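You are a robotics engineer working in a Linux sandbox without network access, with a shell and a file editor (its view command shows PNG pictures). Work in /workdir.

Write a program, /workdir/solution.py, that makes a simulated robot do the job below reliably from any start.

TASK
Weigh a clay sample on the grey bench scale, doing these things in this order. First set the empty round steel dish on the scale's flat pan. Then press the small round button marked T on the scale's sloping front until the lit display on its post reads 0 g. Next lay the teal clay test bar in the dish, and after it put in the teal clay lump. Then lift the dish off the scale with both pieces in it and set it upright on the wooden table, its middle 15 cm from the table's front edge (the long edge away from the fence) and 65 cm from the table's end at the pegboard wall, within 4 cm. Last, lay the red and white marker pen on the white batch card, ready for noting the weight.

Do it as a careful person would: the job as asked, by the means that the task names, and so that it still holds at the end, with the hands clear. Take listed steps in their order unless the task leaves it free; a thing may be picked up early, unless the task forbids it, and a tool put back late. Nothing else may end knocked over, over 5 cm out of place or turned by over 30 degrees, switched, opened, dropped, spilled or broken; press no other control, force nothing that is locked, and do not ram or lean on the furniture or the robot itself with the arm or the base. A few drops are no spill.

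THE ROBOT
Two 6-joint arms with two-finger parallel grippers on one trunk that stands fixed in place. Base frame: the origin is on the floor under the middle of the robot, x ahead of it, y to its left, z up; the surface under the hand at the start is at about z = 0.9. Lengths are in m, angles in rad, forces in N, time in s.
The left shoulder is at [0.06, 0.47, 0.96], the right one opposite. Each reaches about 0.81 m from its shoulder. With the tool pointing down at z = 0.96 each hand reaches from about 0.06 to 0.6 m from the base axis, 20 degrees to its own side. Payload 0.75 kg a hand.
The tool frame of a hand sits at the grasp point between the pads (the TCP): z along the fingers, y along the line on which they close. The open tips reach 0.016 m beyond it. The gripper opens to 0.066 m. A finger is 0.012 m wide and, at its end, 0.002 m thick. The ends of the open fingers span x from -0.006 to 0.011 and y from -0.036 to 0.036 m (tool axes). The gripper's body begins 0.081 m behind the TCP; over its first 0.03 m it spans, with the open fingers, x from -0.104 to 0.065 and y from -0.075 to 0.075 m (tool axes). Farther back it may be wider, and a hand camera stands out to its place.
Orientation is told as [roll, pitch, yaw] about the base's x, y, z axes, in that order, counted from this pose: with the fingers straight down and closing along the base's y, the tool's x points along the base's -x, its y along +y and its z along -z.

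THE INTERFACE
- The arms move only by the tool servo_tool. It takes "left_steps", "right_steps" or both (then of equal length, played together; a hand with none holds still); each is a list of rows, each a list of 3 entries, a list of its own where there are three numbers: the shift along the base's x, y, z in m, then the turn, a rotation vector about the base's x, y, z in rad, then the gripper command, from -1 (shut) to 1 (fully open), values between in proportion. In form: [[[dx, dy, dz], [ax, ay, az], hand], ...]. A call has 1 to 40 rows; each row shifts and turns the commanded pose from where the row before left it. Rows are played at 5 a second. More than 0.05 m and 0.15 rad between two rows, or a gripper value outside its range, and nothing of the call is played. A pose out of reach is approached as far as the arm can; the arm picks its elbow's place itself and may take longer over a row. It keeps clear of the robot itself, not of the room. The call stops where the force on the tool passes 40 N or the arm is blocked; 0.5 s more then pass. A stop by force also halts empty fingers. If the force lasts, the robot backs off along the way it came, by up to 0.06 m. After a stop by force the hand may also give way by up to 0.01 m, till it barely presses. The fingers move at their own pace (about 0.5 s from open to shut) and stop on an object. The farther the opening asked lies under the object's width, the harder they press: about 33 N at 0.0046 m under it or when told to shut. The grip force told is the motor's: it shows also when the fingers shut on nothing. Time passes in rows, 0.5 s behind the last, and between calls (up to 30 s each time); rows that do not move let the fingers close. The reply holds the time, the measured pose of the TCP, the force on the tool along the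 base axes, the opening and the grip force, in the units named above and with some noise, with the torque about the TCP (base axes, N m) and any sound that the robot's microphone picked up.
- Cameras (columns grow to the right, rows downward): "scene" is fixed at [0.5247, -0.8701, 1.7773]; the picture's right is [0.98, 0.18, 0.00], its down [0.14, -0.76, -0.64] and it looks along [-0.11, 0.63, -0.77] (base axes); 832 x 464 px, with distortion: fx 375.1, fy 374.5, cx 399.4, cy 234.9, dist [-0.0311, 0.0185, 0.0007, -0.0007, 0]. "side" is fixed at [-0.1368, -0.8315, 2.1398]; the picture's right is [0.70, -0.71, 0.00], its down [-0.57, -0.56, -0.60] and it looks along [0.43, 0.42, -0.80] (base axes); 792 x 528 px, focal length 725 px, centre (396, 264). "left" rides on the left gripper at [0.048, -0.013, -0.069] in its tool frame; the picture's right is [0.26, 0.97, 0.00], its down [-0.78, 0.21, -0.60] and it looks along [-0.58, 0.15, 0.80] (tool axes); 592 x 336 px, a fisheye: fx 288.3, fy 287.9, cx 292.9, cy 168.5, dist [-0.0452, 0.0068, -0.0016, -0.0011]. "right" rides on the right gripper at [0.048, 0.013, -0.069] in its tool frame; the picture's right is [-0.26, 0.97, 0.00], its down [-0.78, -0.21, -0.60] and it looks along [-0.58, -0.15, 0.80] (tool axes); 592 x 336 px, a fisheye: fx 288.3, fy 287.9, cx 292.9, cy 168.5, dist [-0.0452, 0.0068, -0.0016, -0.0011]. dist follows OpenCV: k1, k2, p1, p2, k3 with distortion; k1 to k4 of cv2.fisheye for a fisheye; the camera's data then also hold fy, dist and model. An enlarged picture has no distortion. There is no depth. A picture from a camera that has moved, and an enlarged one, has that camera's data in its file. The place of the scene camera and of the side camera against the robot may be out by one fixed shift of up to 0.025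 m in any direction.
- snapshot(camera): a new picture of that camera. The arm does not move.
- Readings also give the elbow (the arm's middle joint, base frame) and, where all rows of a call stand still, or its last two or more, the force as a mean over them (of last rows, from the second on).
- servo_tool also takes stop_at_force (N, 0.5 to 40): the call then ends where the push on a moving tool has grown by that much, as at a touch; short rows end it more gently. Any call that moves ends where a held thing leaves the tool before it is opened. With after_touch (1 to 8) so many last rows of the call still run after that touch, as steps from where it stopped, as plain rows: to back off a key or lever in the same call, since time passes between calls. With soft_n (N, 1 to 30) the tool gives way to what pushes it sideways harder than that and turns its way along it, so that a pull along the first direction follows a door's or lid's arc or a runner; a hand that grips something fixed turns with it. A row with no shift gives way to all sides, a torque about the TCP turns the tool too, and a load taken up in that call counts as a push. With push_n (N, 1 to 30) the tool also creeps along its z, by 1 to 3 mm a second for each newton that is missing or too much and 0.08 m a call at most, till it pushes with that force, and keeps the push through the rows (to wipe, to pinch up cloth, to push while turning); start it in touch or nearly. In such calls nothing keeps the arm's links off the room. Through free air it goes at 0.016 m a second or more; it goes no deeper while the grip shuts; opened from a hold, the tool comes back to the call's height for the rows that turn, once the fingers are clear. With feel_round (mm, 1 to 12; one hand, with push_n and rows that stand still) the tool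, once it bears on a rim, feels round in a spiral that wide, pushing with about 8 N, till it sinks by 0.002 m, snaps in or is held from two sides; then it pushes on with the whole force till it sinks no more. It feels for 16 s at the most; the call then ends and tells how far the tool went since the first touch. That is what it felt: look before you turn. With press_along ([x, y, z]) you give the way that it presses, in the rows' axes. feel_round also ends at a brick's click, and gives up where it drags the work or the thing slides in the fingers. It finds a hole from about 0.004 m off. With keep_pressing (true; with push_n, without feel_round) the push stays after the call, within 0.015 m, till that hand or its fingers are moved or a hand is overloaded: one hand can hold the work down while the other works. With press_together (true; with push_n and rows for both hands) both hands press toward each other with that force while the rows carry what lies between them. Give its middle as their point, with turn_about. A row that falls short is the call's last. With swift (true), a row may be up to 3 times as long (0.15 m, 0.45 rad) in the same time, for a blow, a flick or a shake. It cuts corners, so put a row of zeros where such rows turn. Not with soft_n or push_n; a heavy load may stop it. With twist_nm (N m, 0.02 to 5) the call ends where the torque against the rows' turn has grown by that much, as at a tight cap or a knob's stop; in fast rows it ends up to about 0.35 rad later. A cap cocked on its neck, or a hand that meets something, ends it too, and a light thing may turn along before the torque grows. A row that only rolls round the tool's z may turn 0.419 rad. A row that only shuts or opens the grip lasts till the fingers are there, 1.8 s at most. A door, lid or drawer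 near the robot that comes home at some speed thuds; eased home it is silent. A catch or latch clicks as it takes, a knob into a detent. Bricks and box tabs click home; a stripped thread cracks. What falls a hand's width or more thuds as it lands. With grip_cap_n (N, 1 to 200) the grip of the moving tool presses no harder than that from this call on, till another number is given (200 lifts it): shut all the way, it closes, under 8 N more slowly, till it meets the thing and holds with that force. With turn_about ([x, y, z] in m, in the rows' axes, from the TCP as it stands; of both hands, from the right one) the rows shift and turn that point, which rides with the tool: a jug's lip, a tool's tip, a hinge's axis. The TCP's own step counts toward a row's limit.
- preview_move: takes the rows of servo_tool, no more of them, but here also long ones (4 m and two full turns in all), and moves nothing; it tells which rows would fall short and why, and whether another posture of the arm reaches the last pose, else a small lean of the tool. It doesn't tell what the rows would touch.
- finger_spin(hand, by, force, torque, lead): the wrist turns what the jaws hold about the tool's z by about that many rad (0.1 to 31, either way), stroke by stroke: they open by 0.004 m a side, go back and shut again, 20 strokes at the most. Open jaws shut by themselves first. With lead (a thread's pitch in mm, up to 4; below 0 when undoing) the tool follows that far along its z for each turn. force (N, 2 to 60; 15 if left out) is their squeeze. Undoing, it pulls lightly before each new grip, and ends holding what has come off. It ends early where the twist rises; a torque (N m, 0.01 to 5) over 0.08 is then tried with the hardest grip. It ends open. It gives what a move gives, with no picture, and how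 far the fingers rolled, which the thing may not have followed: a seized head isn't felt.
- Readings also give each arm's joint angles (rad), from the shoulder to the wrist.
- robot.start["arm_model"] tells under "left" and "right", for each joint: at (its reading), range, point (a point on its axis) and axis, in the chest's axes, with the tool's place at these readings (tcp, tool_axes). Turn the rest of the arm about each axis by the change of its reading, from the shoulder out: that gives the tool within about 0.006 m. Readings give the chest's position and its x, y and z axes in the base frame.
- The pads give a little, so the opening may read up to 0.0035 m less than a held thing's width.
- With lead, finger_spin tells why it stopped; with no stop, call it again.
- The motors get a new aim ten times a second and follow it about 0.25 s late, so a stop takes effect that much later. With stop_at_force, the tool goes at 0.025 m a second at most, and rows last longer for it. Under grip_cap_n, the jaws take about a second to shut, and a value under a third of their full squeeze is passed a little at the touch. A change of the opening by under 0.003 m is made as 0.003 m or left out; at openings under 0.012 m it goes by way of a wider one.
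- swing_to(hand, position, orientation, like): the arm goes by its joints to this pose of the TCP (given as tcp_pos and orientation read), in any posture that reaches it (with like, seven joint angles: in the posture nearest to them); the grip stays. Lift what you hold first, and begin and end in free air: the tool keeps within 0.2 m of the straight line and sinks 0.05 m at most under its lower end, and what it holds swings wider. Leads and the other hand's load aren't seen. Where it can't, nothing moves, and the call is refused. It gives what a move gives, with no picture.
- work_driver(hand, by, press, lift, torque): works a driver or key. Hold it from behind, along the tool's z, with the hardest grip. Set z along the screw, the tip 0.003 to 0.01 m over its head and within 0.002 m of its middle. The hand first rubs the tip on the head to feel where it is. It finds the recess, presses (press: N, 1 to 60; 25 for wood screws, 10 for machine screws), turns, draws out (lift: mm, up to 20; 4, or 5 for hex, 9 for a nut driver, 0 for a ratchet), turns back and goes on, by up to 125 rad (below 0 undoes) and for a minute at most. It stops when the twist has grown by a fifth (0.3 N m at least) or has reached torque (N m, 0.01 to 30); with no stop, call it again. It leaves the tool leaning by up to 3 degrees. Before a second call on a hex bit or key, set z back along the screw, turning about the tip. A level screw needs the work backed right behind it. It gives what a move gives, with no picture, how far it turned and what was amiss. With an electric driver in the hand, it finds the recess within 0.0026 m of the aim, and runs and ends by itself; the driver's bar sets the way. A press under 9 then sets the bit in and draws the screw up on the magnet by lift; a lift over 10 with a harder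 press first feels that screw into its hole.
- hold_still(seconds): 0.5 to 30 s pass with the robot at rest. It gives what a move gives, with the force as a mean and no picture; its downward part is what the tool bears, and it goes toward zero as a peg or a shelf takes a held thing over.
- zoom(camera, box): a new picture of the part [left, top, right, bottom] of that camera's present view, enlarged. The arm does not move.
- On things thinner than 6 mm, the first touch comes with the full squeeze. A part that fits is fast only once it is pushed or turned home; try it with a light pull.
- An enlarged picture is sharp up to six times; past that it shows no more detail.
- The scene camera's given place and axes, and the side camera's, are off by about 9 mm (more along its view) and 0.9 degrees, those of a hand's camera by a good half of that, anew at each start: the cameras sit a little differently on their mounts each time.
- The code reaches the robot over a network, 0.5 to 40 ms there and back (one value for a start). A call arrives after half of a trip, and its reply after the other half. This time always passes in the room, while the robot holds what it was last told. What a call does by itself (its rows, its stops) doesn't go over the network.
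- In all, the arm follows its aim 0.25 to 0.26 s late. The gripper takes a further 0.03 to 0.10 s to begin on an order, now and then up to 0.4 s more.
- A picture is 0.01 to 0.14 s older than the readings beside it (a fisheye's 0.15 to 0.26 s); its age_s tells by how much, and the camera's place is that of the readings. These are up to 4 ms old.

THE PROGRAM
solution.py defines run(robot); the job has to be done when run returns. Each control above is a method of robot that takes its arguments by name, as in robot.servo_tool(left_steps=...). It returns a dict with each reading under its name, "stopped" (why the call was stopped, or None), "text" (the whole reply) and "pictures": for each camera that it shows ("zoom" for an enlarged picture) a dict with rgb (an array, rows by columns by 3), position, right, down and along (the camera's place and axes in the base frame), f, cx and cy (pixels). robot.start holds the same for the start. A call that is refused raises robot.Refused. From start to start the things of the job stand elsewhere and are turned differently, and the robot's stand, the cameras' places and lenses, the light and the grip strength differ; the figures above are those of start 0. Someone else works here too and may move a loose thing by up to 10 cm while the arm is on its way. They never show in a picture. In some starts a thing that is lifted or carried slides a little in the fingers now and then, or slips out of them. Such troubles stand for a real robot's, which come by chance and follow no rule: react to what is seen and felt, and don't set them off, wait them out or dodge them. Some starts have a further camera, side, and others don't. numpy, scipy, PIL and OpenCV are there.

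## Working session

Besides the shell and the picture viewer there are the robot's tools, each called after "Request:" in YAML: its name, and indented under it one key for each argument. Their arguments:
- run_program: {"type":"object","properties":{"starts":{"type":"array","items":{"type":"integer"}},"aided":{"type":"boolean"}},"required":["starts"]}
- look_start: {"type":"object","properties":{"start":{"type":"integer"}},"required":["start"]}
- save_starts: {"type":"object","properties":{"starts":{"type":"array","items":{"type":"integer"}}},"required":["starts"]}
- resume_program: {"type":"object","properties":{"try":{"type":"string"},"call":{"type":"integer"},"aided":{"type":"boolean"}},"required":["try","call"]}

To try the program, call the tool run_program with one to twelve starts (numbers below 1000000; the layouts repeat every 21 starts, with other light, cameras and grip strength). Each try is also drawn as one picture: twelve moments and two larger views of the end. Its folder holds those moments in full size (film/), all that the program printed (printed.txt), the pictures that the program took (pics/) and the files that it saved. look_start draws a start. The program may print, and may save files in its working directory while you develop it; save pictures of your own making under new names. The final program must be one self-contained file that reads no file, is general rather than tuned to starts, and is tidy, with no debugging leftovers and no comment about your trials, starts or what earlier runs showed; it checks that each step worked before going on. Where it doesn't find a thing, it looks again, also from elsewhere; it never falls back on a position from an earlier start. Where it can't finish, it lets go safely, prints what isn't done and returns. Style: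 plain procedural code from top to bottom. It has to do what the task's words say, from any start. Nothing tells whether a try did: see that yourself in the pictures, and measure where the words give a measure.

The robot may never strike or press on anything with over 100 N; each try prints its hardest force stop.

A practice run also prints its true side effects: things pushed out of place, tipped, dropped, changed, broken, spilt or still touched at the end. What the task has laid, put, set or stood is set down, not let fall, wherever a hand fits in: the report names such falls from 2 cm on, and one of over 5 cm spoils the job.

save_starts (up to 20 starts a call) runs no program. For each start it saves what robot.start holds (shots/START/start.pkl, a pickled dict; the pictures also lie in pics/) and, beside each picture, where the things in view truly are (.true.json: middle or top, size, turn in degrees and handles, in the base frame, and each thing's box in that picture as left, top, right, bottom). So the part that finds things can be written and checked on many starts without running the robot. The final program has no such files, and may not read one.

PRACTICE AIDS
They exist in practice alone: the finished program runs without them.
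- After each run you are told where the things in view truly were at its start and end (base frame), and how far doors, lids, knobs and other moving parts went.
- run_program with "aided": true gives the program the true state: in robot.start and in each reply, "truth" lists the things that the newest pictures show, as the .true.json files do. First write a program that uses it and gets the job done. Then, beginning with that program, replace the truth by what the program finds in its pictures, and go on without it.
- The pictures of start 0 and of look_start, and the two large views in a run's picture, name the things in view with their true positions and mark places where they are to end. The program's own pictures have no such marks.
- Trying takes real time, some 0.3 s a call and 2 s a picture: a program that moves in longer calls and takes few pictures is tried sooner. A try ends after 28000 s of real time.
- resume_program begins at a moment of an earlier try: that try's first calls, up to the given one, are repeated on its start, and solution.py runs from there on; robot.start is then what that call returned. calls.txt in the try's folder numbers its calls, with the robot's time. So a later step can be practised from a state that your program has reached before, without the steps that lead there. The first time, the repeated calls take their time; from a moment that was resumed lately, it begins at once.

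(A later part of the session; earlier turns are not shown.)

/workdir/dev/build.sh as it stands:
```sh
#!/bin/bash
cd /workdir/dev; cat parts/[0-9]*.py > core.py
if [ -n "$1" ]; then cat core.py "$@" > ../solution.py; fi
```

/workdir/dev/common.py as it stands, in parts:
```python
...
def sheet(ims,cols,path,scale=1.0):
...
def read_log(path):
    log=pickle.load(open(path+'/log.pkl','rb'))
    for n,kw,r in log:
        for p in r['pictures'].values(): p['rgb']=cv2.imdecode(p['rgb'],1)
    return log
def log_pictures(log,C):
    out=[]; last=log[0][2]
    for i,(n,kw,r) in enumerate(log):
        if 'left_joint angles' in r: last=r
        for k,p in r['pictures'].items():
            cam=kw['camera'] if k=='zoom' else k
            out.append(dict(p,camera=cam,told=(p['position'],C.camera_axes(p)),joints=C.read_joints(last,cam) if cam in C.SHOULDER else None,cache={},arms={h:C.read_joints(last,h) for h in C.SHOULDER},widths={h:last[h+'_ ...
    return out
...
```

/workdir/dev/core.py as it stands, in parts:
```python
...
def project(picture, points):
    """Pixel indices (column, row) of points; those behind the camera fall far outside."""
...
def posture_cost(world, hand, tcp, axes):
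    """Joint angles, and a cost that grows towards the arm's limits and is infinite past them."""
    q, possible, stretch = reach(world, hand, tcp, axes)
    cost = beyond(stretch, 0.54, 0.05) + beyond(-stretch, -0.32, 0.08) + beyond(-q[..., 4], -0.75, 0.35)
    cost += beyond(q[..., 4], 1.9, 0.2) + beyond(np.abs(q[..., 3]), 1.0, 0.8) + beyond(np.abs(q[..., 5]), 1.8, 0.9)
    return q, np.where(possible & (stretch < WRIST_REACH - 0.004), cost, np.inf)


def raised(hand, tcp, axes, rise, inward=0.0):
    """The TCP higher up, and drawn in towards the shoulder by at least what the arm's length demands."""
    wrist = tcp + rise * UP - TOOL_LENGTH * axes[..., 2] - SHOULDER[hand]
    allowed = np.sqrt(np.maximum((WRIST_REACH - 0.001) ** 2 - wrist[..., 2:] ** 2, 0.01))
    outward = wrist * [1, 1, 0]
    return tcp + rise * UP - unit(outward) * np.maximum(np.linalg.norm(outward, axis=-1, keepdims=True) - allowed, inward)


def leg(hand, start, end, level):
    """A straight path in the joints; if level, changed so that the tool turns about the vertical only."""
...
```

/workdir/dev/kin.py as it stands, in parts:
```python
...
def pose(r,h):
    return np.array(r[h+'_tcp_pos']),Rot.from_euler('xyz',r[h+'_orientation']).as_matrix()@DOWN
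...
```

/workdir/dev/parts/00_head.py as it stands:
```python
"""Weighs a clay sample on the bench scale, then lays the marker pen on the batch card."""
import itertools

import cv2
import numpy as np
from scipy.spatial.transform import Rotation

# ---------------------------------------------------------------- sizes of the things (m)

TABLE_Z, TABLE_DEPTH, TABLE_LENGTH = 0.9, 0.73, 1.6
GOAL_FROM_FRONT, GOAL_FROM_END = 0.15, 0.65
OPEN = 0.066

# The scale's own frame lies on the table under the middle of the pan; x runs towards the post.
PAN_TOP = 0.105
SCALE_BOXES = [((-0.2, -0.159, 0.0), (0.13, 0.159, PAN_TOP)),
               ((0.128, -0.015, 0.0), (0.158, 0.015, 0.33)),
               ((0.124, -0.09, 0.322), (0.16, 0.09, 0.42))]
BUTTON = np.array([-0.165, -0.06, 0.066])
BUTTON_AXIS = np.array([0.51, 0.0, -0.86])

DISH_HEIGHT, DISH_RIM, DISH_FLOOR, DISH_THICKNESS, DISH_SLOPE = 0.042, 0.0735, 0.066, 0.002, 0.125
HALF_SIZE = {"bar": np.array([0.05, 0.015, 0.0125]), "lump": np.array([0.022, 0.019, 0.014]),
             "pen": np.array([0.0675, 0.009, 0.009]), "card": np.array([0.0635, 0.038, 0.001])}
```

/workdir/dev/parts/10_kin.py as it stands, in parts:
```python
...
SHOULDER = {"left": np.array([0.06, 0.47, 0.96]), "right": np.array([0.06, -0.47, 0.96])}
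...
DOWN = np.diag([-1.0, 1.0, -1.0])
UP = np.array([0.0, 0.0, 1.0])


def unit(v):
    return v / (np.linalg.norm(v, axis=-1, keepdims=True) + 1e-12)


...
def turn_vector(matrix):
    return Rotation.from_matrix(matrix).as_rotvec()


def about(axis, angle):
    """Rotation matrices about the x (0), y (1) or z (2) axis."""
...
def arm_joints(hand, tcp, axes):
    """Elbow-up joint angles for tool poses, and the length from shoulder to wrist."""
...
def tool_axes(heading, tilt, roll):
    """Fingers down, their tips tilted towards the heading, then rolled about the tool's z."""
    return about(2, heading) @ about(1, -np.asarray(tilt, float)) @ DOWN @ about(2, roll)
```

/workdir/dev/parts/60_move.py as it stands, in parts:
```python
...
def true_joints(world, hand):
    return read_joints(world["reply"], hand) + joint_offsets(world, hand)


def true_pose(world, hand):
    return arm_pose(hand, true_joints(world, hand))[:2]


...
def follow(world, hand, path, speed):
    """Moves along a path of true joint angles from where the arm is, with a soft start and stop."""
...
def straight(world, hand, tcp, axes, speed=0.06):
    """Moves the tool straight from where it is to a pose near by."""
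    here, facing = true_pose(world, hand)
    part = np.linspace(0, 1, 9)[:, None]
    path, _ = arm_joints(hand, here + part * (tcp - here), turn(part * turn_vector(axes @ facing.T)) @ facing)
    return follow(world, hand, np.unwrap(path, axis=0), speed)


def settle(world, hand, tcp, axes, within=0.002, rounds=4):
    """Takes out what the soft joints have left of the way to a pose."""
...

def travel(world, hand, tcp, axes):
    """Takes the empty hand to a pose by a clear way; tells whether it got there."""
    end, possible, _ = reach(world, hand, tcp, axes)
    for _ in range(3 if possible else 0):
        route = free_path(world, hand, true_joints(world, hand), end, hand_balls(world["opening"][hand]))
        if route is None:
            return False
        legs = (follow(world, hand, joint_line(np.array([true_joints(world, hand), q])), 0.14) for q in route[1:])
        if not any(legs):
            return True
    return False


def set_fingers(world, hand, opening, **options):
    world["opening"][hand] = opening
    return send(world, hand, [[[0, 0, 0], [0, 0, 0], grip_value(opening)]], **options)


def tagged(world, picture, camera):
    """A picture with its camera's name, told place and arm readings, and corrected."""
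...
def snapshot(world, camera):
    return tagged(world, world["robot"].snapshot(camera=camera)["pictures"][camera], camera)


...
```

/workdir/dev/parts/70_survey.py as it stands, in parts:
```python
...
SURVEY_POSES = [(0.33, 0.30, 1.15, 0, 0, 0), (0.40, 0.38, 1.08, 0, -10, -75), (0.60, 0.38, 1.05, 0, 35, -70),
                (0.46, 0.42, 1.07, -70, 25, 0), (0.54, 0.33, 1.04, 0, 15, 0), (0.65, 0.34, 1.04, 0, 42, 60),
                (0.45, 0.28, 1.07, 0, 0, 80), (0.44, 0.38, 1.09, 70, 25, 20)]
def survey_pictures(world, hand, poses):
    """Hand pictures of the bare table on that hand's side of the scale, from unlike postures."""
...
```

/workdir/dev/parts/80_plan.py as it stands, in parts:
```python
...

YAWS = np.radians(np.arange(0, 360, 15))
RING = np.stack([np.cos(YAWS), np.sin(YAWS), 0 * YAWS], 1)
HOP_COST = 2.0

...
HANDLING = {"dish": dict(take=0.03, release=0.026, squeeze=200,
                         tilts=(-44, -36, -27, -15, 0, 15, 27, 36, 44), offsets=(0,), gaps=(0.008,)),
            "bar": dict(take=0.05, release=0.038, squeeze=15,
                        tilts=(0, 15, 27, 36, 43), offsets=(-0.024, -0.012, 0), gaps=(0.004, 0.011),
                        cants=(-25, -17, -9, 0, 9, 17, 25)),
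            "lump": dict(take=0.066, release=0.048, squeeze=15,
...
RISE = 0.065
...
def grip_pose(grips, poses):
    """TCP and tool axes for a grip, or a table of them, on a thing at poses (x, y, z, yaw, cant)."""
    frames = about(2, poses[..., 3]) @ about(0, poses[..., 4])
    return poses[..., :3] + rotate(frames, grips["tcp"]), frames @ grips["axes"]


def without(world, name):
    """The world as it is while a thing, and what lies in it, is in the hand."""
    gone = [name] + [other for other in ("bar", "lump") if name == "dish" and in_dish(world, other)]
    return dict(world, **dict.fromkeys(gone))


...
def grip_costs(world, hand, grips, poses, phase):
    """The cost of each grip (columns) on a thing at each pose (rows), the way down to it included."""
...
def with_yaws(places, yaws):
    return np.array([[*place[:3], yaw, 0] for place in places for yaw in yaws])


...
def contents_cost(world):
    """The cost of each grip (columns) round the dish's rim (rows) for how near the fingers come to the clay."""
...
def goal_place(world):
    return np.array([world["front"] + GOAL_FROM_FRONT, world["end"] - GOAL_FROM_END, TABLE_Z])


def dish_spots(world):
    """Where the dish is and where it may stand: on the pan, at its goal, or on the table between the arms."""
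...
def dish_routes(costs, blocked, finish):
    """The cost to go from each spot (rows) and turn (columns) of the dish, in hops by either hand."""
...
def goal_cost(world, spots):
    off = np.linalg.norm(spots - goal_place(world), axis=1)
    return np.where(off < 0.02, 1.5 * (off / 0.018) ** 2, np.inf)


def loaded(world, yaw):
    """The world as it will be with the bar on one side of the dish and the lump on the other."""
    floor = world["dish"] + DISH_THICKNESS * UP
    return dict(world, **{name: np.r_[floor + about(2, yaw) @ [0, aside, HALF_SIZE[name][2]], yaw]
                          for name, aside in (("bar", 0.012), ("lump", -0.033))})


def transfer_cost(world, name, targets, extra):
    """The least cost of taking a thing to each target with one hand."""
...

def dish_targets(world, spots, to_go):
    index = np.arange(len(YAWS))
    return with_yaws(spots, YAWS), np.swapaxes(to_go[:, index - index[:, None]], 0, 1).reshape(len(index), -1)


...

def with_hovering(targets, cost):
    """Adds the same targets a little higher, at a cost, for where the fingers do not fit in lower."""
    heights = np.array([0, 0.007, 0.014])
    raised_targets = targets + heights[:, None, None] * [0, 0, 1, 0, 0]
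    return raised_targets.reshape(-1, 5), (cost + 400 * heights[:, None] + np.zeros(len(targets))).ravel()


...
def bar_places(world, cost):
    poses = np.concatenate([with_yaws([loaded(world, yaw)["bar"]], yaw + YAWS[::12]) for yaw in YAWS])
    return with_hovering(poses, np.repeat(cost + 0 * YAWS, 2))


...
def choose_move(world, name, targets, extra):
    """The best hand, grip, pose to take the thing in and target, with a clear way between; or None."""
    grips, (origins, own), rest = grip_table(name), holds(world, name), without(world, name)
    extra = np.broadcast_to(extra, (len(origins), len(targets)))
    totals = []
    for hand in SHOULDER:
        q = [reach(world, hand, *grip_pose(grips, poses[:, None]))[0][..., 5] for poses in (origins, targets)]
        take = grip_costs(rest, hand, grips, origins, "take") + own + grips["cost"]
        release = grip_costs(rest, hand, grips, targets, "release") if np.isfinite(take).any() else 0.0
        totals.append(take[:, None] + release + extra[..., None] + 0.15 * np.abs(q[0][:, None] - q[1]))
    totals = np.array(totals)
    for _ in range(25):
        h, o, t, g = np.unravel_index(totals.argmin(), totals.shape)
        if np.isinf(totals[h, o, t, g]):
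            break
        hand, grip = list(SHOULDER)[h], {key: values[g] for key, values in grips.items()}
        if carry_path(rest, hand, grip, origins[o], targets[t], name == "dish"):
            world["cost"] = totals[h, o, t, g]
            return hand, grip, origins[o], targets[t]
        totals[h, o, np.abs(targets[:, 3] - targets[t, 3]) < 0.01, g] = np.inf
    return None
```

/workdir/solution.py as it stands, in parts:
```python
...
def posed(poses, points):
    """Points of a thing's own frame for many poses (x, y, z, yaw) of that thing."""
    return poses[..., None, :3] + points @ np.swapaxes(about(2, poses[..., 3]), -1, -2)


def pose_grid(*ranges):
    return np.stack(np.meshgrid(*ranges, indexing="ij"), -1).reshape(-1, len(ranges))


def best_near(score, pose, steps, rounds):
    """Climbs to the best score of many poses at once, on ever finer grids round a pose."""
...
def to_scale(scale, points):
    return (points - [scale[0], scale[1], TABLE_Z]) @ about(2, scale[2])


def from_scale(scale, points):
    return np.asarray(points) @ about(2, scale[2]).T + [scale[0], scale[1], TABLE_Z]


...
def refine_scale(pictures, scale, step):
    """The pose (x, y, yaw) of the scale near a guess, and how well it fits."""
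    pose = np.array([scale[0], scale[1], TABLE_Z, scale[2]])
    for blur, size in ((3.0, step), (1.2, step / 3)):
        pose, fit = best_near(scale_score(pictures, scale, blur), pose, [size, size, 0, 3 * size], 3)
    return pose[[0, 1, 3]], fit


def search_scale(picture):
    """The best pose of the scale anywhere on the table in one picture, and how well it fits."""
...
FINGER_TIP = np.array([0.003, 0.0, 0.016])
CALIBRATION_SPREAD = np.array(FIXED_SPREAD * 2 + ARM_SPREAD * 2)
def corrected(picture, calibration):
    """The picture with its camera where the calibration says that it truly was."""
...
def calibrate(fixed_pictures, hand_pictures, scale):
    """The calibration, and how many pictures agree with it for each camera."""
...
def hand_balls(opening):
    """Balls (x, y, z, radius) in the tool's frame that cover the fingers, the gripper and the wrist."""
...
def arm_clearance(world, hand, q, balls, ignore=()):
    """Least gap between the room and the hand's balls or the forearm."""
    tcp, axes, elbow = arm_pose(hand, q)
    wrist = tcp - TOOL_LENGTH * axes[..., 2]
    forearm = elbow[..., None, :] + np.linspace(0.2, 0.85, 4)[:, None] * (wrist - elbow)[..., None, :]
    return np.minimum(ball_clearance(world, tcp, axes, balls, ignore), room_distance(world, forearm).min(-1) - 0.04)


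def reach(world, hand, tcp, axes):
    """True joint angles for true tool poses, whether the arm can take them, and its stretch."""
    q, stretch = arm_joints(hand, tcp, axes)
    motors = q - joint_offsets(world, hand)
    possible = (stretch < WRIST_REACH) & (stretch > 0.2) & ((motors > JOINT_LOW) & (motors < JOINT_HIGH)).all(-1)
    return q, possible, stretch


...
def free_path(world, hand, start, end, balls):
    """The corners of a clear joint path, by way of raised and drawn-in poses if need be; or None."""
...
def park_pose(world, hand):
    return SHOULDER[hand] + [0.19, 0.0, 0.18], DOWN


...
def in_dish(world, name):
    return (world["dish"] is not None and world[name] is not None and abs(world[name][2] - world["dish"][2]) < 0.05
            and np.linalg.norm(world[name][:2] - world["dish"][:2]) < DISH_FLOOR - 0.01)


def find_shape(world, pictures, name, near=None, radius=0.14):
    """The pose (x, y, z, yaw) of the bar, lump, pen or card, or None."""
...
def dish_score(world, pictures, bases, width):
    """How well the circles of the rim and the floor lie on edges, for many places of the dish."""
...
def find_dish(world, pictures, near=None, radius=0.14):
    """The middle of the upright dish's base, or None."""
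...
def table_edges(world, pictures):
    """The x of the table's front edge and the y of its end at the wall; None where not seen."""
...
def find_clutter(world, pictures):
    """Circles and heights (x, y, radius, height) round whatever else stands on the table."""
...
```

```bash
cd /workdir/dev; export OMP_NUM_THREADS=1 OPENBLAS_NUM_THREADS=1; python - <<'E'
s=open('parts/60_move.py').read()
a=s.index("def travel"); b=s.index("def set_fingers")
s=s[:a]+'''def vertical(world, hand, tcp, axes, rises):
    """Moves the tool through the given heights over a pose."""
    path = [arm_joints(hand, raised(hand, tcp, axes, rise), axes)[0] for rise in rises]
    return follow(world, hand, np.unwrap([true_joints(world, hand)] + path, axis=0), 0.05)


def press_on(world, hand, tcp, axes, way, firmness):
    """Feeds the tool in small steps along a line through a pose, till it lags by so much at a touch."""
    step, lag = 0.004, 0.0
    left = (tcp - true_pose(world, hand)[0]) @ way
    for _ in range(16):
        if left < -0.012 or lag > firmness + np.clip(left - 0.004, 0, 0.008):
            return
        if straight(world, hand, tcp - (left - step) * way, axes):
            return
        before, left = left, (tcp - true_pose(world, hand)[0]) @ way
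        lag = max(lag + step - (before - left), 0)


def travel(world, hand, tcp, axes, level=False):
    """Takes the hand, and what it holds, to a pose by a clear way; tells whether it got there."""
    end, possible, _ = reach(world, hand, tcp, axes)
    load = world["load"][hand]
    balls = hand_balls(world["opening"][hand]) if load is None else load
    for _ in range(3 if load is None else 1):
        route = free_path(world, hand, true_joints(world, hand), end, balls, level) if possible else None
        if route is None:
            return False
        speed = 0.14 if load is None else 0.1
        if not any(follow(world, hand, leg(hand, true_joints(world, hand), q, level), speed) for q in route[1:]):
            return True
    return False


def park(world, hands):
    """Brings hands back to their rest, out of the way of the other arm and of the cameras."""
    for hand in hands:
        if np.linalg.norm(true_pose(world, hand)[0] - park_pose(hand)[0]) > 0.05:
            travel(world, hand, *park_pose(hand))


def other(hand):
    return [name for name in SHOULDER if name != hand]


'''+s[b:]
open('parts/60_move.py','w').write(s)

s=open('parts/70_survey.py').read()
s=s.rstrip('\n')+'''


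def look_at(world, hand, point, direction, distance):
    """A list of one hand picture of a point, seen in about that direction; empty if no pose allows it."""
    axes = tool_axes(*pose_grid(YAWS, np.radians(np.arange(0, 76, 15)), YAWS[::2]).T)
    along = axes @ unit(np.array([-0.58, 0.15 * np.sign(SHOULDER[hand][1]), 0.8]))
    tcp = point - distance * along - axes @ [0.048, 0.0, -0.069]
    q, cost = posture_cost(world, hand, tcp, axes)
    cost += 12 * (1 - along @ direction) + 0.25 * np.abs(q - true_joints(world, hand)).sum(-1)
    best = np.argsort(cost)[:300]
    best = best[(cost[best] < 12) & (arm_clearance(world, hand, q[best], hand_balls(OPEN)) > 0.06)]
    park(world, other(hand))
    for k in best[:3]:
        if travel(world, hand, tcp[k], axes[k]):
            return [snapshot(world, hand)]
    return []


def find(world, name, pictures, near=None, radius=0.14):
    """Finds a thing in pictures and notes its place, or that this is unknown; tells whether it did."""
    if name == "dish":
        world[name] = find_dish(world, pictures, near, radius)
    else:
        world[name] = find_shape(world, pictures, name, near, radius)
    if world[name] is not None:
        world["last"][name] = world[name]
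    return world[name] is not None


def locate(world, name):
    """Makes sure that a thing's place is known: looks where it last was, then over the whole table."""
    if world[name] is not None:
        return True
    last = world["last"].get(name)
    if last is not None:
        hand = min(SHOULDER, key=lambda h: np.linalg.norm(last[:3] - SHOULDER[h]) - (world["load"][h] is not None))
        pictures = []
        for direction, distance in (([0, 0, -1], 0.24), ([0.3, 0.4, -1], 0.3), ([0.3, -0.4, -1], 0.3)):
            pictures += look_at(world, hand, last[:3], unit(np.array(direction)), distance)
            if pictures and find(world, name, pictures, last, 0.15):
                return True
    park(world, SHOULDER)
    pictures = [snapshot(world, camera) for camera in world["fixed"]]
    for hand in SHOULDER:
        pictures += survey_pictures(world, hand, SURVEY_POSES[::2])
        park(world, [hand])
        if find(world, name, pictures):
            return True
    return False


def look_round(world):
    """Finds the scale, calibrates arms and cameras, and finds the table's edges and the things on it."""
    pictures = world["robot"].start["pictures"]
    world["fixed"] = {camera: tagged(world, pictures[camera], camera) for camera in pictures if camera not in SHOULDER}
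    world["scale"], fit = max((search_scale(p) for p in world["fixed"].values()), key=lambda f: f[1])
    near = []
    for hand in SHOULDER:
        park(world, other(hand))
        near += survey_pictures(world, hand, SURVEY_POSES)
    park(world, SHOULDER)
    fixed = [snapshot(world, camera) for camera in world["fixed"]]
    world["calibration"], agreeing = calibrate(fixed, near, world["scale"])
    fixed, near = [[corrected(p, world["calibration"]) for p in group] for group in (fixed, near)]
    for camera in {p["camera"] for p in fixed + near}:
        colours = [p["cache"]["wood"] for p in fixed + near if p["camera"] == camera and p["cache"]["wood"]]
        world["wood"][camera] = np.median([np.r_[colour] for colour in colours], 0)
    world["scale"], fit = refine_scale(fixed, world["scale"], 0.008)
    world["front"], world["end"] = table_edges(world, fixed + near)
    for name in THINGS:
        find(world, name, fixed + near)
    world["clutter"] = find_clutter(world, fixed + near)
    return True


'''
open('parts/70_survey.py','w').write(s)
s=open('parts/80_plan.py').read()
s=s.replace('''YAWS = np.radians(np.arange(0, 360, 15))
RING = np.stack([np.cos(YAWS), np.sin(YAWS), 0 * YAWS], 1)
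''','')
a=s.index("def dish_targets"); b=s.index("def with_hovering")
s=s[:a]+'''def pan_cost(world, spots, costs):
    """For the spots on the pan: how hard it is to fill the dish there and to take it to its goal."""
    onward = dish_routes(costs, contents_cost(loaded(world, 0.0)), goal_cost(world, spots)).min(1)
    cost = np.full(len(spots), np.inf)
    for k, (x, y, z) in enumerate(to_scale(world["scale"], spots)):
        if z > 0.05 and abs(x) < 0.052 and abs(y) < 0.088:
            future = dict(world, dish=spots[k])
            filling = 0.0 if world["bar"] is None else transfer_cost(future, "bar", *bar_places(future, 0.0)).min()
            cost[k] = min(onward[k], 30) + 2 * min(filling, 30) + 0.7 * ((x / 0.04) ** 2 + (y / 0.07) ** 2)
    return cost


def dish_targets(spots, to_go):
    """All spots in all turns, with the cost to go from there for each place of the grip on the rim."""
    index = np.arange(len(YAWS))
    return with_yaws(spots, YAWS), np.swapaxes(to_go[:, index - index[:, None]], 0, 1).reshape(len(index), -1)


def goal_targets(world):
    spots, costs = dish_spots(world)
    return dish_targets(spots, dish_routes(costs, contents_cost(world), goal_cost(world, spots)))


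'''+s[b:]
s=s.replace('''            world["cost"] = totals[h, o, t, g]\n''','')
open('parts/80_plan.py','w').write(s)
s=open('parts/10_kin.py').read()
s=s.replace('''UP = np.array([0.0, 0.0, 1.0])
''','''UP = np.array([0.0, 0.0, 1.0])
YAWS = np.radians(np.arange(0, 360, 15))
RING = np.stack([np.cos(YAWS), np.sin(YAWS), 0 * YAWS], 1)
''')
open('parts/10_kin.py','w').write(s)
s=open('parts/00_head.py').read()
s=s.replace("DISH_HEIGHT, DISH_RIM","THINGS = (\"dish\", \"bar\", \"lump\", \"pen\", \"card\")\nDISH_HEIGHT, DISH_RIM")
open('parts/00_head.py','w').write(s)
E
cat > parts/85_act.py <<'E'
# ---------------------------------------------------------------- taking, carrying and setting down

BASE = {"bar": "dish", "lump": "dish", "pen": "card"}


def seen_shift(world, hand, name):
    """Looks at a thing again; gives its small shift (x, y, z, yaw, cant), or None if it is not there any more."""
    before = world[name]
    if not find(world, name, [snapshot(world, hand)], before, 0.035):
        return None
    shift = np.r_[world[name][:3] - before[:3], 0, 0]
    if name in ("bar", "pen"):
        shift[3] = (world[name][3] - before[3] + np.pi / 2) % np.pi - np.pi / 2
    return shift if np.linalg.norm(shift[:3]) < 0.02 and abs(shift[3]) < 0.2 else None


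def is_held(world, hand, name, grip):
    """Whether the thing is in the fingers: by their opening, or for the thin dish by a picture."""
    if name != "dish":
        return world["reply"][hand + "_width"] > HALF_SIZE[name][2]
    picture = snapshot(world, hand)
    tcp, axes = true_pose(world, hand)
    base = tcp - axes @ grip["axes"].T @ grip["tcp"]
    _, fit = best_near(lambda b: dish_score(world, [picture], b, 0.002), base, [0.004, 0.004, 0.003], 3)
    return fit > 0.15


def take(world, hand, name, grip, origin):
    """Grips a thing, once a look from above has shown it still there; tells whether it got so far."""
    tcp, axes = grip_pose(grip, origin)
    set_fingers(world, hand, HANDLING[name]["take"])
    if not travel(world, hand, raised(hand, tcp, axes, RISE), axes):
        return False
    shift = seen_shift(world, hand, name)
    if shift is None:
        return False
    origin += shift
    tcp, axes = grip_pose(grip, origin)
    if not reach(world, hand, tcp, axes)[1]:
        return False
    if (settle(world, hand, raised(hand, tcp, axes, 0.045), axes) or vertical(world, hand, tcp, axes, [0.025, 0.012])
            or settle(world, hand, tcp, axes, 0.0015, 3)):
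        vertical(world, hand, tcp, axes, [0.025, 0.045, RISE])
        return False
    set_fingers(world, hand, 0.0, grip_cap_n=HANDLING[name]["squeeze"])
    return True


def lift(world, hand, tcp, axes):
    return vertical(world, hand, tcp, axes, [0.025, 0.045, RISE]) or settle(world, hand, raised(hand, tcp, axes, RISE), axes, 0.008, 2)


def let_go(world, hand, name):
    opening = max(world["reply"][hand + "_width"] + 0.009, HANDLING[name]["release"] * (name in ("dish", "pen")))
    set_fingers(world, hand, min(opening, OPEN), grip_cap_n=200)
    world["load"][hand] = None


def set_down(world, hand, name, grip, target):
    """Lowers a held thing till it rests, or as far as the fingers fit in, lets go and rises."""
    tcp, axes = grip_pose(grip, target)
    floor = TABLE_Z + PAN_TOP * (target[2] > TABLE_Z + PAN_TOP)
    hovering = name in ("bar", "lump") and target[2] - HALF_SIZE[name][2] - floor > 0.006
    if not (settle(world, hand, raised(hand, tcp, axes, 0.05), axes) or vertical(world, hand, tcp, axes, [0.03, 0.014])):
        if hovering:
            settle(world, hand, tcp, axes)
        else:
            press_on(world, hand, tcp, axes, -UP, 0.005)
    let_go(world, hand, name)
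    lift(world, hand, *true_pose(world, hand))


def carry(world, hand, name, grip, origin, target, find_targets):
    """Brings a held thing over its target, which follows what it is to lie on; gives that target, or None."""
    base = BASE.get(name)
    for attempt in range(5):
        tcp, axes = grip_pose(grip, target)
        if not travel(world, hand, raised(hand, tcp, axes, RISE), axes, name == "dish"):
            if not is_held(world, hand, name, grip):
                return None
            target = origin if attempt else target
            continue
        shift = np.zeros(5) if base is None or target is origin else seen_shift(world, hand, base)
        if shift is not None:
            return target + shift
        target = origin
        if attempt < 3 and locate(world, base):
            targets, extra = find_targets(world)
            cost = grip_costs(world, hand, {key: value[None] for key, value in grip.items()}, targets, "release")[:, 0]
            if np.isfinite(cost + extra).any():
                target = targets[np.argmin(cost + extra)]
    return origin


def move(world, name, find_targets):
    """One go at moving a thing to the best of its targets, with a look at where it has ended."""
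    plan = choose_move(world, name, *find_targets(world))
    if plan is None:
        world[name] = None
        return
    hand, grip, origin, target = plan
    park(world, other(hand))
    if not take(world, hand, name, grip, origin):
        return
    cargo = {thing: (world[thing][:3] - origin[:3]) @ about(2, origin[3]) for thing in with_contents(world, name)}
    world.update(dict.fromkeys(cargo))
    world["load"][hand] = grip["release"]
    lift(world, hand, *grip_pose(grip, origin))
    target = carry(world, hand, name, grip, origin, target, find_targets) if is_held(world, hand, name, grip) else None
    if target is None:
        let_go(world, hand, name)
        tcp, axes = true_pose(world, hand)
        world["last"].update(dict.fromkeys(cargo, tcp - axes @ grip["axes"].T @ grip["tcp"]))
        return
    set_down(world, hand, name, grip, target)
    picture = snapshot(world, hand)
    for thing, place in cargo.items():
        world["last"][thing] = posed(target, place[None])[0]
        find(world, thing, [picture], world["last"][thing], 0.04)


E
cat > parts/90_job.py <<'E'
# ---------------------------------------------------------------- the job

def set_dish_on_pan(world):
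    for _ in range(8):
        if not locate(world, "dish"):
            return False
        spots, costs = dish_spots(world)
        finish = pan_cost(world, spots, costs)
        to_go = dish_routes(costs, contents_cost(world), finish)
        if finish[0] < to_go[0, 0] + 3:
            return True
        move(world, "dish", lambda _: dish_targets(spots, to_go))
    return False


def tare(world):
    scale = world["scale"]
    button, way = from_scale(scale, BUTTON), about(2, scale[2]) @ BUTTON_AXIS
    axes = tool_axes(scale[2], np.arctan2(BUTTON_AXIS[0], -BUTTON_AXIS[2]), YAWS)
    costs = {hand: posture_cost(world, hand, button - axes @ FINGER_TIP - 0.04 * way, axes) for hand in SHOULDER}
    costs = {hand: cost + 0.2 * np.abs(q[:, 5]) for hand, (q, cost) in costs.items()}
    hand = min(costs, key=lambda h: costs[h].min())
    axes = axes[costs[hand].argmin()]
    tcp = button - axes @ FINGER_TIP
    display = from_scale(scale, [0.126, 0, 0.375])
    look_at(world, hand, display, about(2, scale[2])[:, 0], 0.25)
    set_fingers(world, hand, OPEN)
    travel(world, hand, tcp - 0.05 * way, axes)
    snapshot(world, hand)
    set_fingers(world, hand, 0.0)
    settle(world, hand, tcp - 0.025 * way, axes, 0.0015)
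    straight(world, hand, tcp - 0.008 * way, axes)
    press_on(world, hand, tcp, axes, way, 0.008)
    snapshot(world, hand)
    straight(world, hand, tcp - 0.05 * way, axes)
    look_at(world, hand, display, about(2, scale[2])[:, 0], 0.25)
    return True


def dish_at_goal(world, _):
    return np.linalg.norm(world["dish"] - goal_place(world)) < 0.028


def pen_on_card(world, _):
    offset = (world["pen"][:3] - world["card"][:3]) @ about(2, world["card"][3])
    return (np.abs(offset[:2]) < HALF_SIZE["card"][:2] - 0.008).all()


AIMS = [("the bar is not in the dish", "bar", in_dish, bar_targets),
        ("the lump is not in the dish", "lump", in_dish, lump_targets),
        ("the dish is not at its place on the table", "dish", dish_at_goal, goal_targets),
        ("the pen is not on the card", "pen", pen_on_card, pen_targets)]


def fill_and_clear(world):
    for _ in range(16):
        for text, name, is_met, find_targets in AIMS:
            if not (locate(world, BASE.get(name, name)) and locate(world, name)):
                print("not found", name)
                return False
            if not is_met(world, name):
                move(world, name, find_targets)
                break
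        else:
            return True
    return False


def run(robot):
    world = dict(dict.fromkeys(THINGS), robot=robot, reply=robot.start, calibration=np.zeros(len(CALIBRATION_SPREAD)),
                 opening=dict.fromkeys(SHOULDER, OPEN), load=dict.fromkeys(SHOULDER), last={}, wood={}, clutter=[], end=0.65)
    for step in (look_round, set_dish_on_pan, tare, fill_and_clear):
        if not step(world):
            print("Not done:", step.__name__)
            break
    park(world, SHOULDER)
E
python - <<'E'
s=open('/workdir/dev/parts/80_plan.py').read()
s=s.replace('''def without(world, name):
    """The world as it is while a thing, and what lies in it, is in the hand."""
    gone = [name] + [other for other in ("bar", "lump") if name == "dish" and in_dish(world, other)]
    return dict(world, **dict.fromkeys(gone))
''','''def with_contents(world, name):
    return [name] + [piece for piece in ("bar", "lump") if name == "dish" and in_dish(world, piece)]


def without(world, name):
    """The world as it is while a thing, and what lies in it, is in the hand."""
    return dict(world, **dict.fromkeys(with_contents(world, name)))
''')
open('/workdir/dev/parts/80_plan.py','w').write(s)
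E
cat > rec.py <<'E'


# ---- development only
import pickle, time, sys, traceback
np.set_printoptions(precision=4,suppress=True,linewidth=200)
TRUE_NAMES=dict(bar='clay test bar',lump='clay lump',pen='marker pen',card='batch card',dish='steel parts dish')
class Recorder:
    def __init__(self, robot):
        self.robot=robot; self.start=robot.start; self.Refused=robot.Refused; self.log=[('start',{},self.slim(robot.start))]; self.notes=[]; self.truth={}; self.worlds=[]; self.t0=time.time()
    def slim(self,r):
        r=dict(r); r.pop('text',None)
        r['pictures']={k:dict(p,rgb=cv2.imencode('.png',p['rgb'])[1]) for k,p in r.get('pictures',{}).items()}
        return r
    def note(self,*a): self.notes.append('%3d %4.0fs '%(len(self.log)-1,time.time()-self.t0)+' '.join(str(x) for x in a))
    def __getattr__(self,name):
        def call(**kw):
            r=getattr(self.robot,name)(**kw); self.log.append((name,kw,self.slim(r)))
            for t in r.get('truth',[]) or []: self.truth[t['name']]=t
            if r.get('stopped'): self.note('STOPPED',r['stopped'])
            for k,v in r.items():
                if 'reach' in k or 'sound' in k or 'heard' in k: self.note('!!',k,v)
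            return r
        return call
    def save(self):
        pickle.dump(self.log,open('log.pkl','wb')); open('notes.txt','w').write('\n'.join(self.notes)+'\n'); pickle.dump(self.worlds,open('worlds.pkl','wb'))
def _trace(fn,describe):
    inner=globals()[fn]
    def outer(world,*a,**k):
        R=world['robot']; n=len(R.log)-1
        if fn in('find','is_held','find_button','display_reads_zero','choose_move'): R.worlds.append((n,fn,[x for x in a if isinstance(x,(str,float,np.ndarray)) and np.size(x)<10],{key:(dict(v) if isinstance(v,dict) else v) for key,v in world.items() if key not in('robot','reply','fixed')}))
        out=inner(world,*a,**k)
        try: R.note(fn,'(from %d)'%n,describe(world,out,*a,**k))
        except Exception as e: R.note(fn,'describe failed',repr(e))
        return out
    outer.__name__=fn; globals()[fn]=outer
def _find(w,out,name,pictures,near=None,radius=0):
    t=w['robot'].truth.get(TRUE_NAMES[name])
    err='' if not t or not out else 'err mm %s'%np.round((w[name][:2]-t['centre'][:2])*1000,1)+(' yaw %.0f'%((np.degrees(w[name][3])-t['yaw']+90)%180-90) if name!='dish' else '')
    return '%s %s %s'%(name,w[name],err)+(' TRUE %s yaw %s tilt %s'%(t['centre'],t['yaw'],t.get('tilt')) if t else '')
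def _move(w,out,name,*a):
    if out is None: return name+' NONE'
    hand,grip,o,t=out
    return '%s %s tilt %.0f roll %d tcp %s stretch %.3f/%.3f from %s to %s'%(name,hand,np.degrees(np.arccos(-grip['axes'][2,2])),grip['axes'][1,1]<0,grip['tcp'],*[reach(w,hand,*grip_pose(grip,p))[2] for p in (o,t)],o,t)
def _err(w,out,hand,tcp,axes,*a):
    p,f=true_pose(w,hand); return '%s off mm %s deg %s force %s'%(out,np.round((p-tcp)*1000,1),np.round(np.degrees(turn_vector(f@axes.T)),1),np.round(w['reply'][hand+'_force'],1))
_trace('find',_find); _trace('choose_move',_move); _trace('settle',_err); _trace('press_on',_err); _trace('travel',_err)
_trace('is_held',lambda w,out,hand,*a:'%s width %.4f'%(out,w['reply'][hand+'_width']))
_trace('set_fingers',lambda w,out,hand,opening,**k:'%.3f -> %.4f force %.1f'%(opening,w['reply'][hand+'_width'],w['reply'][hand+'_gripper_force']))
_trace('look_round',lambda w,out:'scale %s front %s end %s clutter %s'%(w['scale'],w.get('front'),w['end'],np.array(w['clutter'])))
for _n in ('find_button','display_reads_zero'):
    if _n in globals(): _trace(_n,lambda w,out,*a:out)
_run=run
def run(robot):
    robot=Recorder(robot)
    try: _run(robot)
    except Exception: print(traceback.format_exc()[-900:])
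    finally: robot.save()
E
./build.sh rec.py; python -c "
import sys; sys.path.insert(0,'/workdir'); import solution"; wc ../solution.py
```

```text
 1678 10267 82646 ../solution.py
```

Request:
run_program:
  starts: [8,2]
  aided: true

```text
start 8: the program ran to its end; ended at 302 s after 149 calls; force stops 0; side effects: none; picture: runs/008_start8/film.png
truly, at the start (base frame, m): steel parts dish middle [0.546, 0.269, 0.921], turned -113.0 degrees; bench scale pan top [0.51, -0.066, 1.005], turned -90.0 degrees; bench scale tare button middle [0.346, -0.126, 0.964], slid to -0.0 (shut 0.0, open 0.002); clay test bar middle [0.52, -0.296, 0.912], turned -90.0 degrees; clay lump middle [0.458, -0.293, 0.909], turned -26.0 degrees; marker pen middle [0.559, -0.429, 0.909], turned -87.0 degrees; batch card middle [0.676, -0.337, 0.901], turned 73.0 degrees; bench scale middle [0.49, -0.066, 1.11], turned -90.0 degrees
truly, at the end (base frame, m): steel parts dish middle [0.498, 0.29, 0.921], turned -127.0 degrees; bench scale pan top [0.51, -0.066, 1.005], turned -90.0 degrees; bench scale tare button middle [0.346, -0.126, 0.964], slid to -0.0 (shut 0.0, open 0.002); clay test bar middle [0.52, -0.296, 0.912], turned -90.0 degrees; clay lump middle [0.458, -0.293, 0.909], turned -26.0 degrees; marker pen middle [0.559, -0.429, 0.909], turned -87.0 degrees; batch card middle [0.676, -0.337, 0.901], turned 73.0 degrees
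truly, parts that move: bench scale tare button slides from 0 (shut) to 2 (open) mm: -0 at the start, -0 to -0 on the way, -0 at the end
Not done: set_dish_on_pan

start 2: the program ran to its end; ended at 375 s after 181 calls; force stops 0; side effects: none; picture: runs/008_start2/film.png
truly, at the start (base frame, m): steel parts dish middle [0.551, 0.144, 0.921], turned -172.0 degrees; bench scale pan top [0.51, -0.218, 1.005], turned -90.0 degrees; bench scale tare button middle [0.346, -0.278, 0.964], slid to -0.0 (shut 0.0, open 0.002); clay test bar middle [0.574, -0.45, 0.912], turned 168.0 degrees; clay lump middle [0.37, -0.484, 0.909], turned -175.0 degrees; side table top [0.585, 0.03, 0.9], turned -90.0 degrees; marker pen middle [0.41, -0.57, 0.909], turned -178.0 degrees; batch card middle [0.726, -0.532, 0.901], turned 44.0 degrees; bench scale middle [0.49, -0.218, 1.11], turned -90.0 degrees
truly, at the end (base frame, m): steel parts dish middle [0.518, 0.205, 0.921], turned -168.0 degrees; bench scale pan top [0.51, -0.218, 1.005], turned -90.0 degrees; bench scale tare button middle [0.346, -0.278, 0.964], slid to -0.0 (shut 0.0, open 0.002); clay test bar middle [0.574, -0.45, 0.912], turned 168.0 degrees; clay lump middle [0.37, -0.484, 0.909], turned -175.0 degrees; side table top [0.585, 0.03, 0.9], turned -90.0 degrees; marker pen middle [0.41, -0.57, 0.909], turned -178.0 degrees; batch card middle [0.726, -0.532, 0.901], turned 44.0 degrees; bench scale middle [0.49, -0.218, 1.11], turned -90.0 degrees
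truly, parts that move: bench scale tare button slides from 0 (shut) to 2 (open) mm: -0 at the start, -0 to -0 on the way, -0 at the end
Not done: set_dish_on_pan
```

```bash
cd /workdir/runs; cut -c1-230 008_start8/notes.txt | grep -v ' travel' | head -50
```

```text
 37  121s find (from 37) dish [0.5548 0.2623 0.9   ] err mm [ 8.8 -6.7] TRUE [0.546, 0.269, 0.921] yaw -113.0 tilt 0
 37  123s find (from 37) bar [ 0.5172 -0.3033  0.9125  1.5688] err mm [-2.8 -7.3] yaw -0 TRUE [0.52, -0.296, 0.912] yaw -90.0 tilt 0
 37  124s find (from 37) lump [ 0.4581 -0.3021  0.914  -0.2573] err mm [ 0.1 -9.1] yaw 11 TRUE [0.458, -0.293, 0.909] yaw -26.0 tilt 22
 37  127s find (from 37) pen [ 0.5583 -0.4344  0.909   4.7587] err mm [-0.7 -5.4] yaw -0 TRUE [0.559, -0.429, 0.909] yaw -87.0 tilt 0
 37  129s find (from 37) card [ 0.6759 -0.3441  0.901   1.2566] err mm [-0.1 -7.1] yaw -1 TRUE [0.676, -0.337, 0.901] yaw 73.0 tilt 0
 37  129s look_round (from 0) scale [ 0.5112 -0.0676 -0.0122] front 0.22400000000000014 end 0.9690000000000013 clutter [[ 0.774  -0.509   0.0348  0.085 ]]
 37  133s choose_move (from 37) dish left tilt 37 roll 1 tcp [-0.0043  0.0697  0.0255] stretch 0.417/0.562 from [0.5548 0.2623 0.9    1.8326 0.    ] to [ 0.4715 -0.0421  1.005   1.5708  0.    ]
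 38  149s set_fingers (from 37) 0.030 -> 0.0300 force 0.0
 40  154s find (from 40) dish [0.5574 0.2599 0.9   ] err mm [11.4 -9.1] TRUE [0.546, 0.269, 0.921] yaw -113.0 tilt 0
 44  158s settle (from 40) None off mm [-1.  -0.1 -4. ] deg [0.2 0.3 0.1] force [ 1.2 -1.4 -1.6]
 48  163s settle (from 45) None off mm [ 1.1  1.1 -0.4] deg [ 0.1 -0.2  0.2] force [0.5 2.7 4.6]
 49  164s set_fingers (from 48) 0.000 -> 0.0074 force 32.9
 51  169s settle (from 50) None off mm [ 0.2 -1.3 -1.1] deg [ 0.2  0.6 -0.1] force [  1.6  -0.6 -12.6]
 52  170s is_held (from 51) False width 0.0039
 53  171s set_fingers (from 52) 0.026 -> 0.0257 force 0.0
 55  176s find (from 55) dish [0.5585 0.2477 0.9   ] err mm [ 16.5 -14.3] TRUE [0.542, 0.262, 0.921] yaw -120.0 tilt 0
 55  181s choose_move (from 55) dish left tilt 37 roll 1 tcp [-0.0043  0.0697  0.0255] stretch 0.425/0.562 from [0.5585 0.2477 0.9    1.8326 0.    ] to [ 0.4715 -0.0421  1.005   1.5708  0.    ]
 56  185s set_fingers (from 55) 0.030 -> 0.0296 force 0.1
 59  191s find (from 59) dish [0.5495 0.2583 0.9   ] err mm [ 7.5 -3.7] TRUE [0.542, 0.262, 0.921] yaw -120.0 tilt 0
 60  192s settle (from 59) None off mm [-0.8 -0.5  1.4] deg [-0.1  0.4  0.5] force [15.8 -6.1  2.3]
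 62  195s settle (from 61) None off mm [0.7 0.6 0.1] deg [-0.2  0.1  0.3] force [-2.5  0.8  5.3]
 63  196s set_fingers (from 62) 0.000 -> 0.0059 force 33.2
 65  200s settle (from 64) None off mm [ 1.3 -0.3 -0.3] deg [0.3 0.2 0.2] force [ 4.7 -0.9 -9.3]
 66  201s is_held (from 65) False width 0.0035
 67  202s set_fingers (from 66) 0.026 -> 0.0257 force 0.1
 69  206s find (from 69) dish [0.55   0.2448 0.9   ] err mm [ 16.  -14.2] TRUE [0.534, 0.259, 0.921] yaw -121.0 tilt 0
 69  211s choose_move (from 69) dish left tilt 37 roll 1 tcp [-0.0043  0.0697  0.0255] stretch 0.418/0.562 from [0.55   0.2448 0.9    1.8326 0.    ] to [ 0.4715 -0.0421  1.005   1.5708  0.    ]
 70  214s set_fingers (from 69) 0.030 -> 0.0296 force 0.1
 73  219s find (from 73) dish [0.5363 0.2661 0.9   ] err mm [2.3 7.1] TRUE [0.534, 0.259, 0.921] yaw -121.0 tilt 0
 73  224s choose_move (from 73) dish left tilt 37 roll 1 tcp [-0.0043  0.0697  0.0255] stretch 0.399/0.562 from [0.5363 0.2661 0.9    1.8326 0.    ] to [ 0.4715 -0.0421  1.005   1.5708  0.    ]
 74  227s set_fingers (from 73) 0.030 -> 0.0296 force 0.0
 78  231s find (from 78) dish [0.5405 0.2556 0.9   ] err mm [ 6.5 -3.4] TRUE [0.534, 0.259, 0.921] yaw -121.0 tilt 0
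 80  233s settle (from 78) None off mm [-0.6 -0.1 -1.2] deg [-0.1 -0.   0.2] force [-6.8  3.2  1.1]
 83  237s settle (from 81) None off mm [-0.9 -1.1  0.2] deg [-0.3 -0.1  0. ] force [-10.9   1.9   2. ]
 84  238s set_fingers (from 83) 0.000 -> 0.0055 force 33.0
 86  241s settle (from 85) None off mm [ 1.7 -0.8 -1.1] deg [0.3 0.5 0.2] force [  1.3  -1.  -11.7]
 87  242s is_held (from 86) False width 0.0031
 88  243s set_fingers (from 87) 0.026 -> 0.0261 force 0.2
 90  247s find (from 90) dish [0.5414 0.2417 0.9   ] err mm [ 16.4 -15.3] TRUE [0.525, 0.257, 0.921] yaw -122.0 tilt 0
 90  251s choose_move (from 90) dish left tilt 37 roll 0 tcp [0.0043 0.0697 0.0255] stretch 0.416/0.562 from [0.5414 0.2417 0.9    0.5236 0.    ] to [ 0.4715 -0.0421  1.005   6.0214  0.    ]
 91  254s set_fingers (from 90) 0.030 -> 0.0304 force 0.1
 93  260s find (from 93) dish [0.5252 0.2375 0.9   ] err mm [  0.2 -19.5] TRUE [0.525, 0.257, 0.921] yaw -122.0 tilt 0
 95  262s settle (from 93) None off mm [ 0.  -0.3 -0.4] deg [-0.1  0.1  0. ] force [14.  -9.4 -0.5]
 97  264s settle (from 96) None off mm [-0.3  0.1  0.5] deg [-0.2 -0.3  0.1] force [ 1.5 -1.3  6.9]
 98  266s set_fingers (from 97) 0.000 -> 0.0055 force 33.1
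100  269s settle (from 99) None off mm [ 0.1 -2.3 -0.9] deg [ 0.1  0.3 -0.4] force [  1.   -0.4 -12.4]
101  270s is_held (from 100) False width 0.0031
102  271s set_fingers (from 101) 0.026 -> 0.0261 force 0.1
104  277s find (from 104) dish [0.5241 0.2488 0.9   ] err mm [  7.1 -14.2] TRUE [0.517, 0.263, 0.921] yaw -125.0 tilt 0
104  282s choose_move (from 104) dish left tilt 37 roll 0 tcp [0.0043 0.0697 0.0255] stretch 0.399/0.562 from [0.5241 0.2488 0.9    0.5236 0.    ] to [ 0.4715 -0.0421  1.005   6.0214  0.    ]
```

View /workdir/runs/008_start8/film.png

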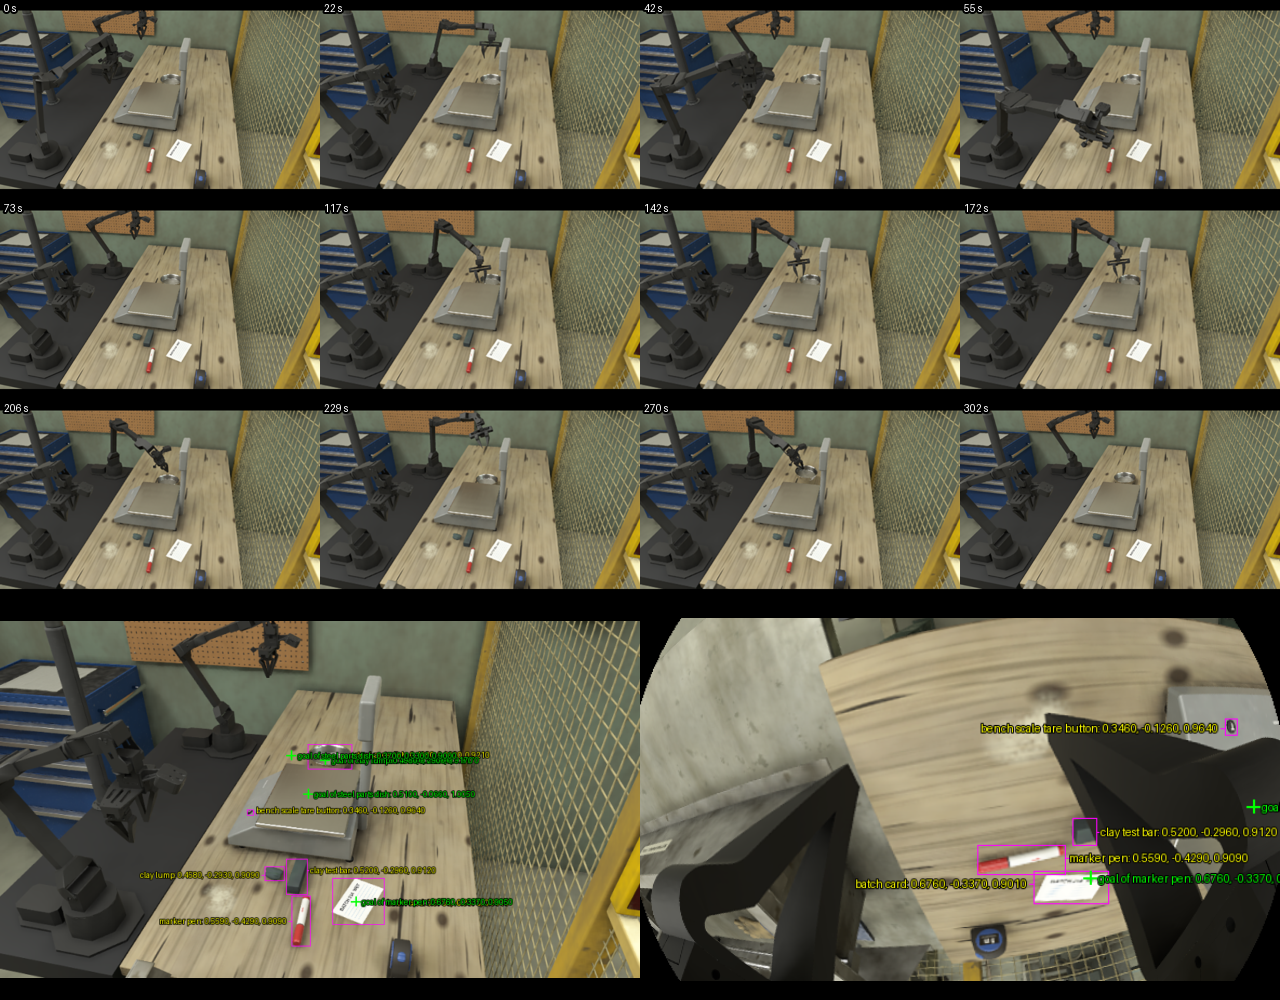

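```bash
cd /workdir/dev; cat >> common.py <<'E'
def run_world(path,C):
    """pictures (corrected) by call index, and the world snapshots of a traced run"""
    log=read_log(path); W=pickle.load(open(path+'/worlds.pkl','rb')); cal=W[-1][3]['calibration']
    P={p['call']:C.corrected(p,cal) for p in log_pictures(log,C) if p['call']>0}
    return P,W,log
def draw(C,p,pts,col,im=None,r=1):
    im=p['rgb'].copy() if im is None else im
    for u in C.project(p,np.asarray(pts).reshape(-1,3)):
        if u[0]>-999: cv2.circle(im,(int(round(u[0])),int(round(u[1]))),r,col,-1)
    return im
def dish_pts(C,b):
    a=np.linspace(0,2*np.pi,48); o=np.c_[np.cos(a),np.sin(a),0*a]
    return np.r_[b+C.DISH_RIM*o+[0,0,C.DISH_HEIGHT],b+0.065*o+[0,0,0.001]]
E
cat > t44.py <<'E'
from common import *
import core as C
P,W,log=run_world('/workdir/runs/008_start8',C)
ims=[]
for c in (40,52,55,59,93,101):
    p=P[c]; w=[x for x in W if x[0]>=c][0][3]
    t=p['truth']['steel parts dish']; print(c,t['centre'],t['tilt'],t['yaw'],p['position'])
    b=C.find_dish(w,[p],np.array(t['centre']),0.035)
    im=p['rgb'].copy()
    if b is not None: im=draw(C,p,dish_pts(C,b),(0,255,0)); print('   ',b,C.dish_score(w,[p],b[None],0.0008))
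    im=draw(C,p,dish_pts(C,np.array(t['centre'])-[0,0,0.021]),(255,0,0),im); ims.append(im)
sheet(ims,2,'/workdir/view/a.png',1.2)
E
python t44.py
```

```text
40 [0.546, 0.269, 0.921] 0 -113.0 [0.446 0.328 1.018]
    [0.556 0.262 0.9  ] [0.48]
52 [0.547, 0.262, 0.976] 7 -120.0 [0.45  0.321 1.02 ]
55 [0.542, 0.262, 0.921] 0 -120.0 [0.506 0.286 1.236]
    [0.558 0.248 0.9  ] [0.498]
59 [0.542, 0.262, 0.921] 0 -120.0 [0.452 0.308 1.01 ]
    [0.55  0.258 0.9  ] [0.339]
93 [0.525, 0.257, 0.921] 0 -122.0 [0.439 0.247 1.018]
    [0.524 0.237 0.9  ] [0.321]
101 [0.52, 0.256, 0.972] 10 -125.0 [0.421 0.243 1.023]
```

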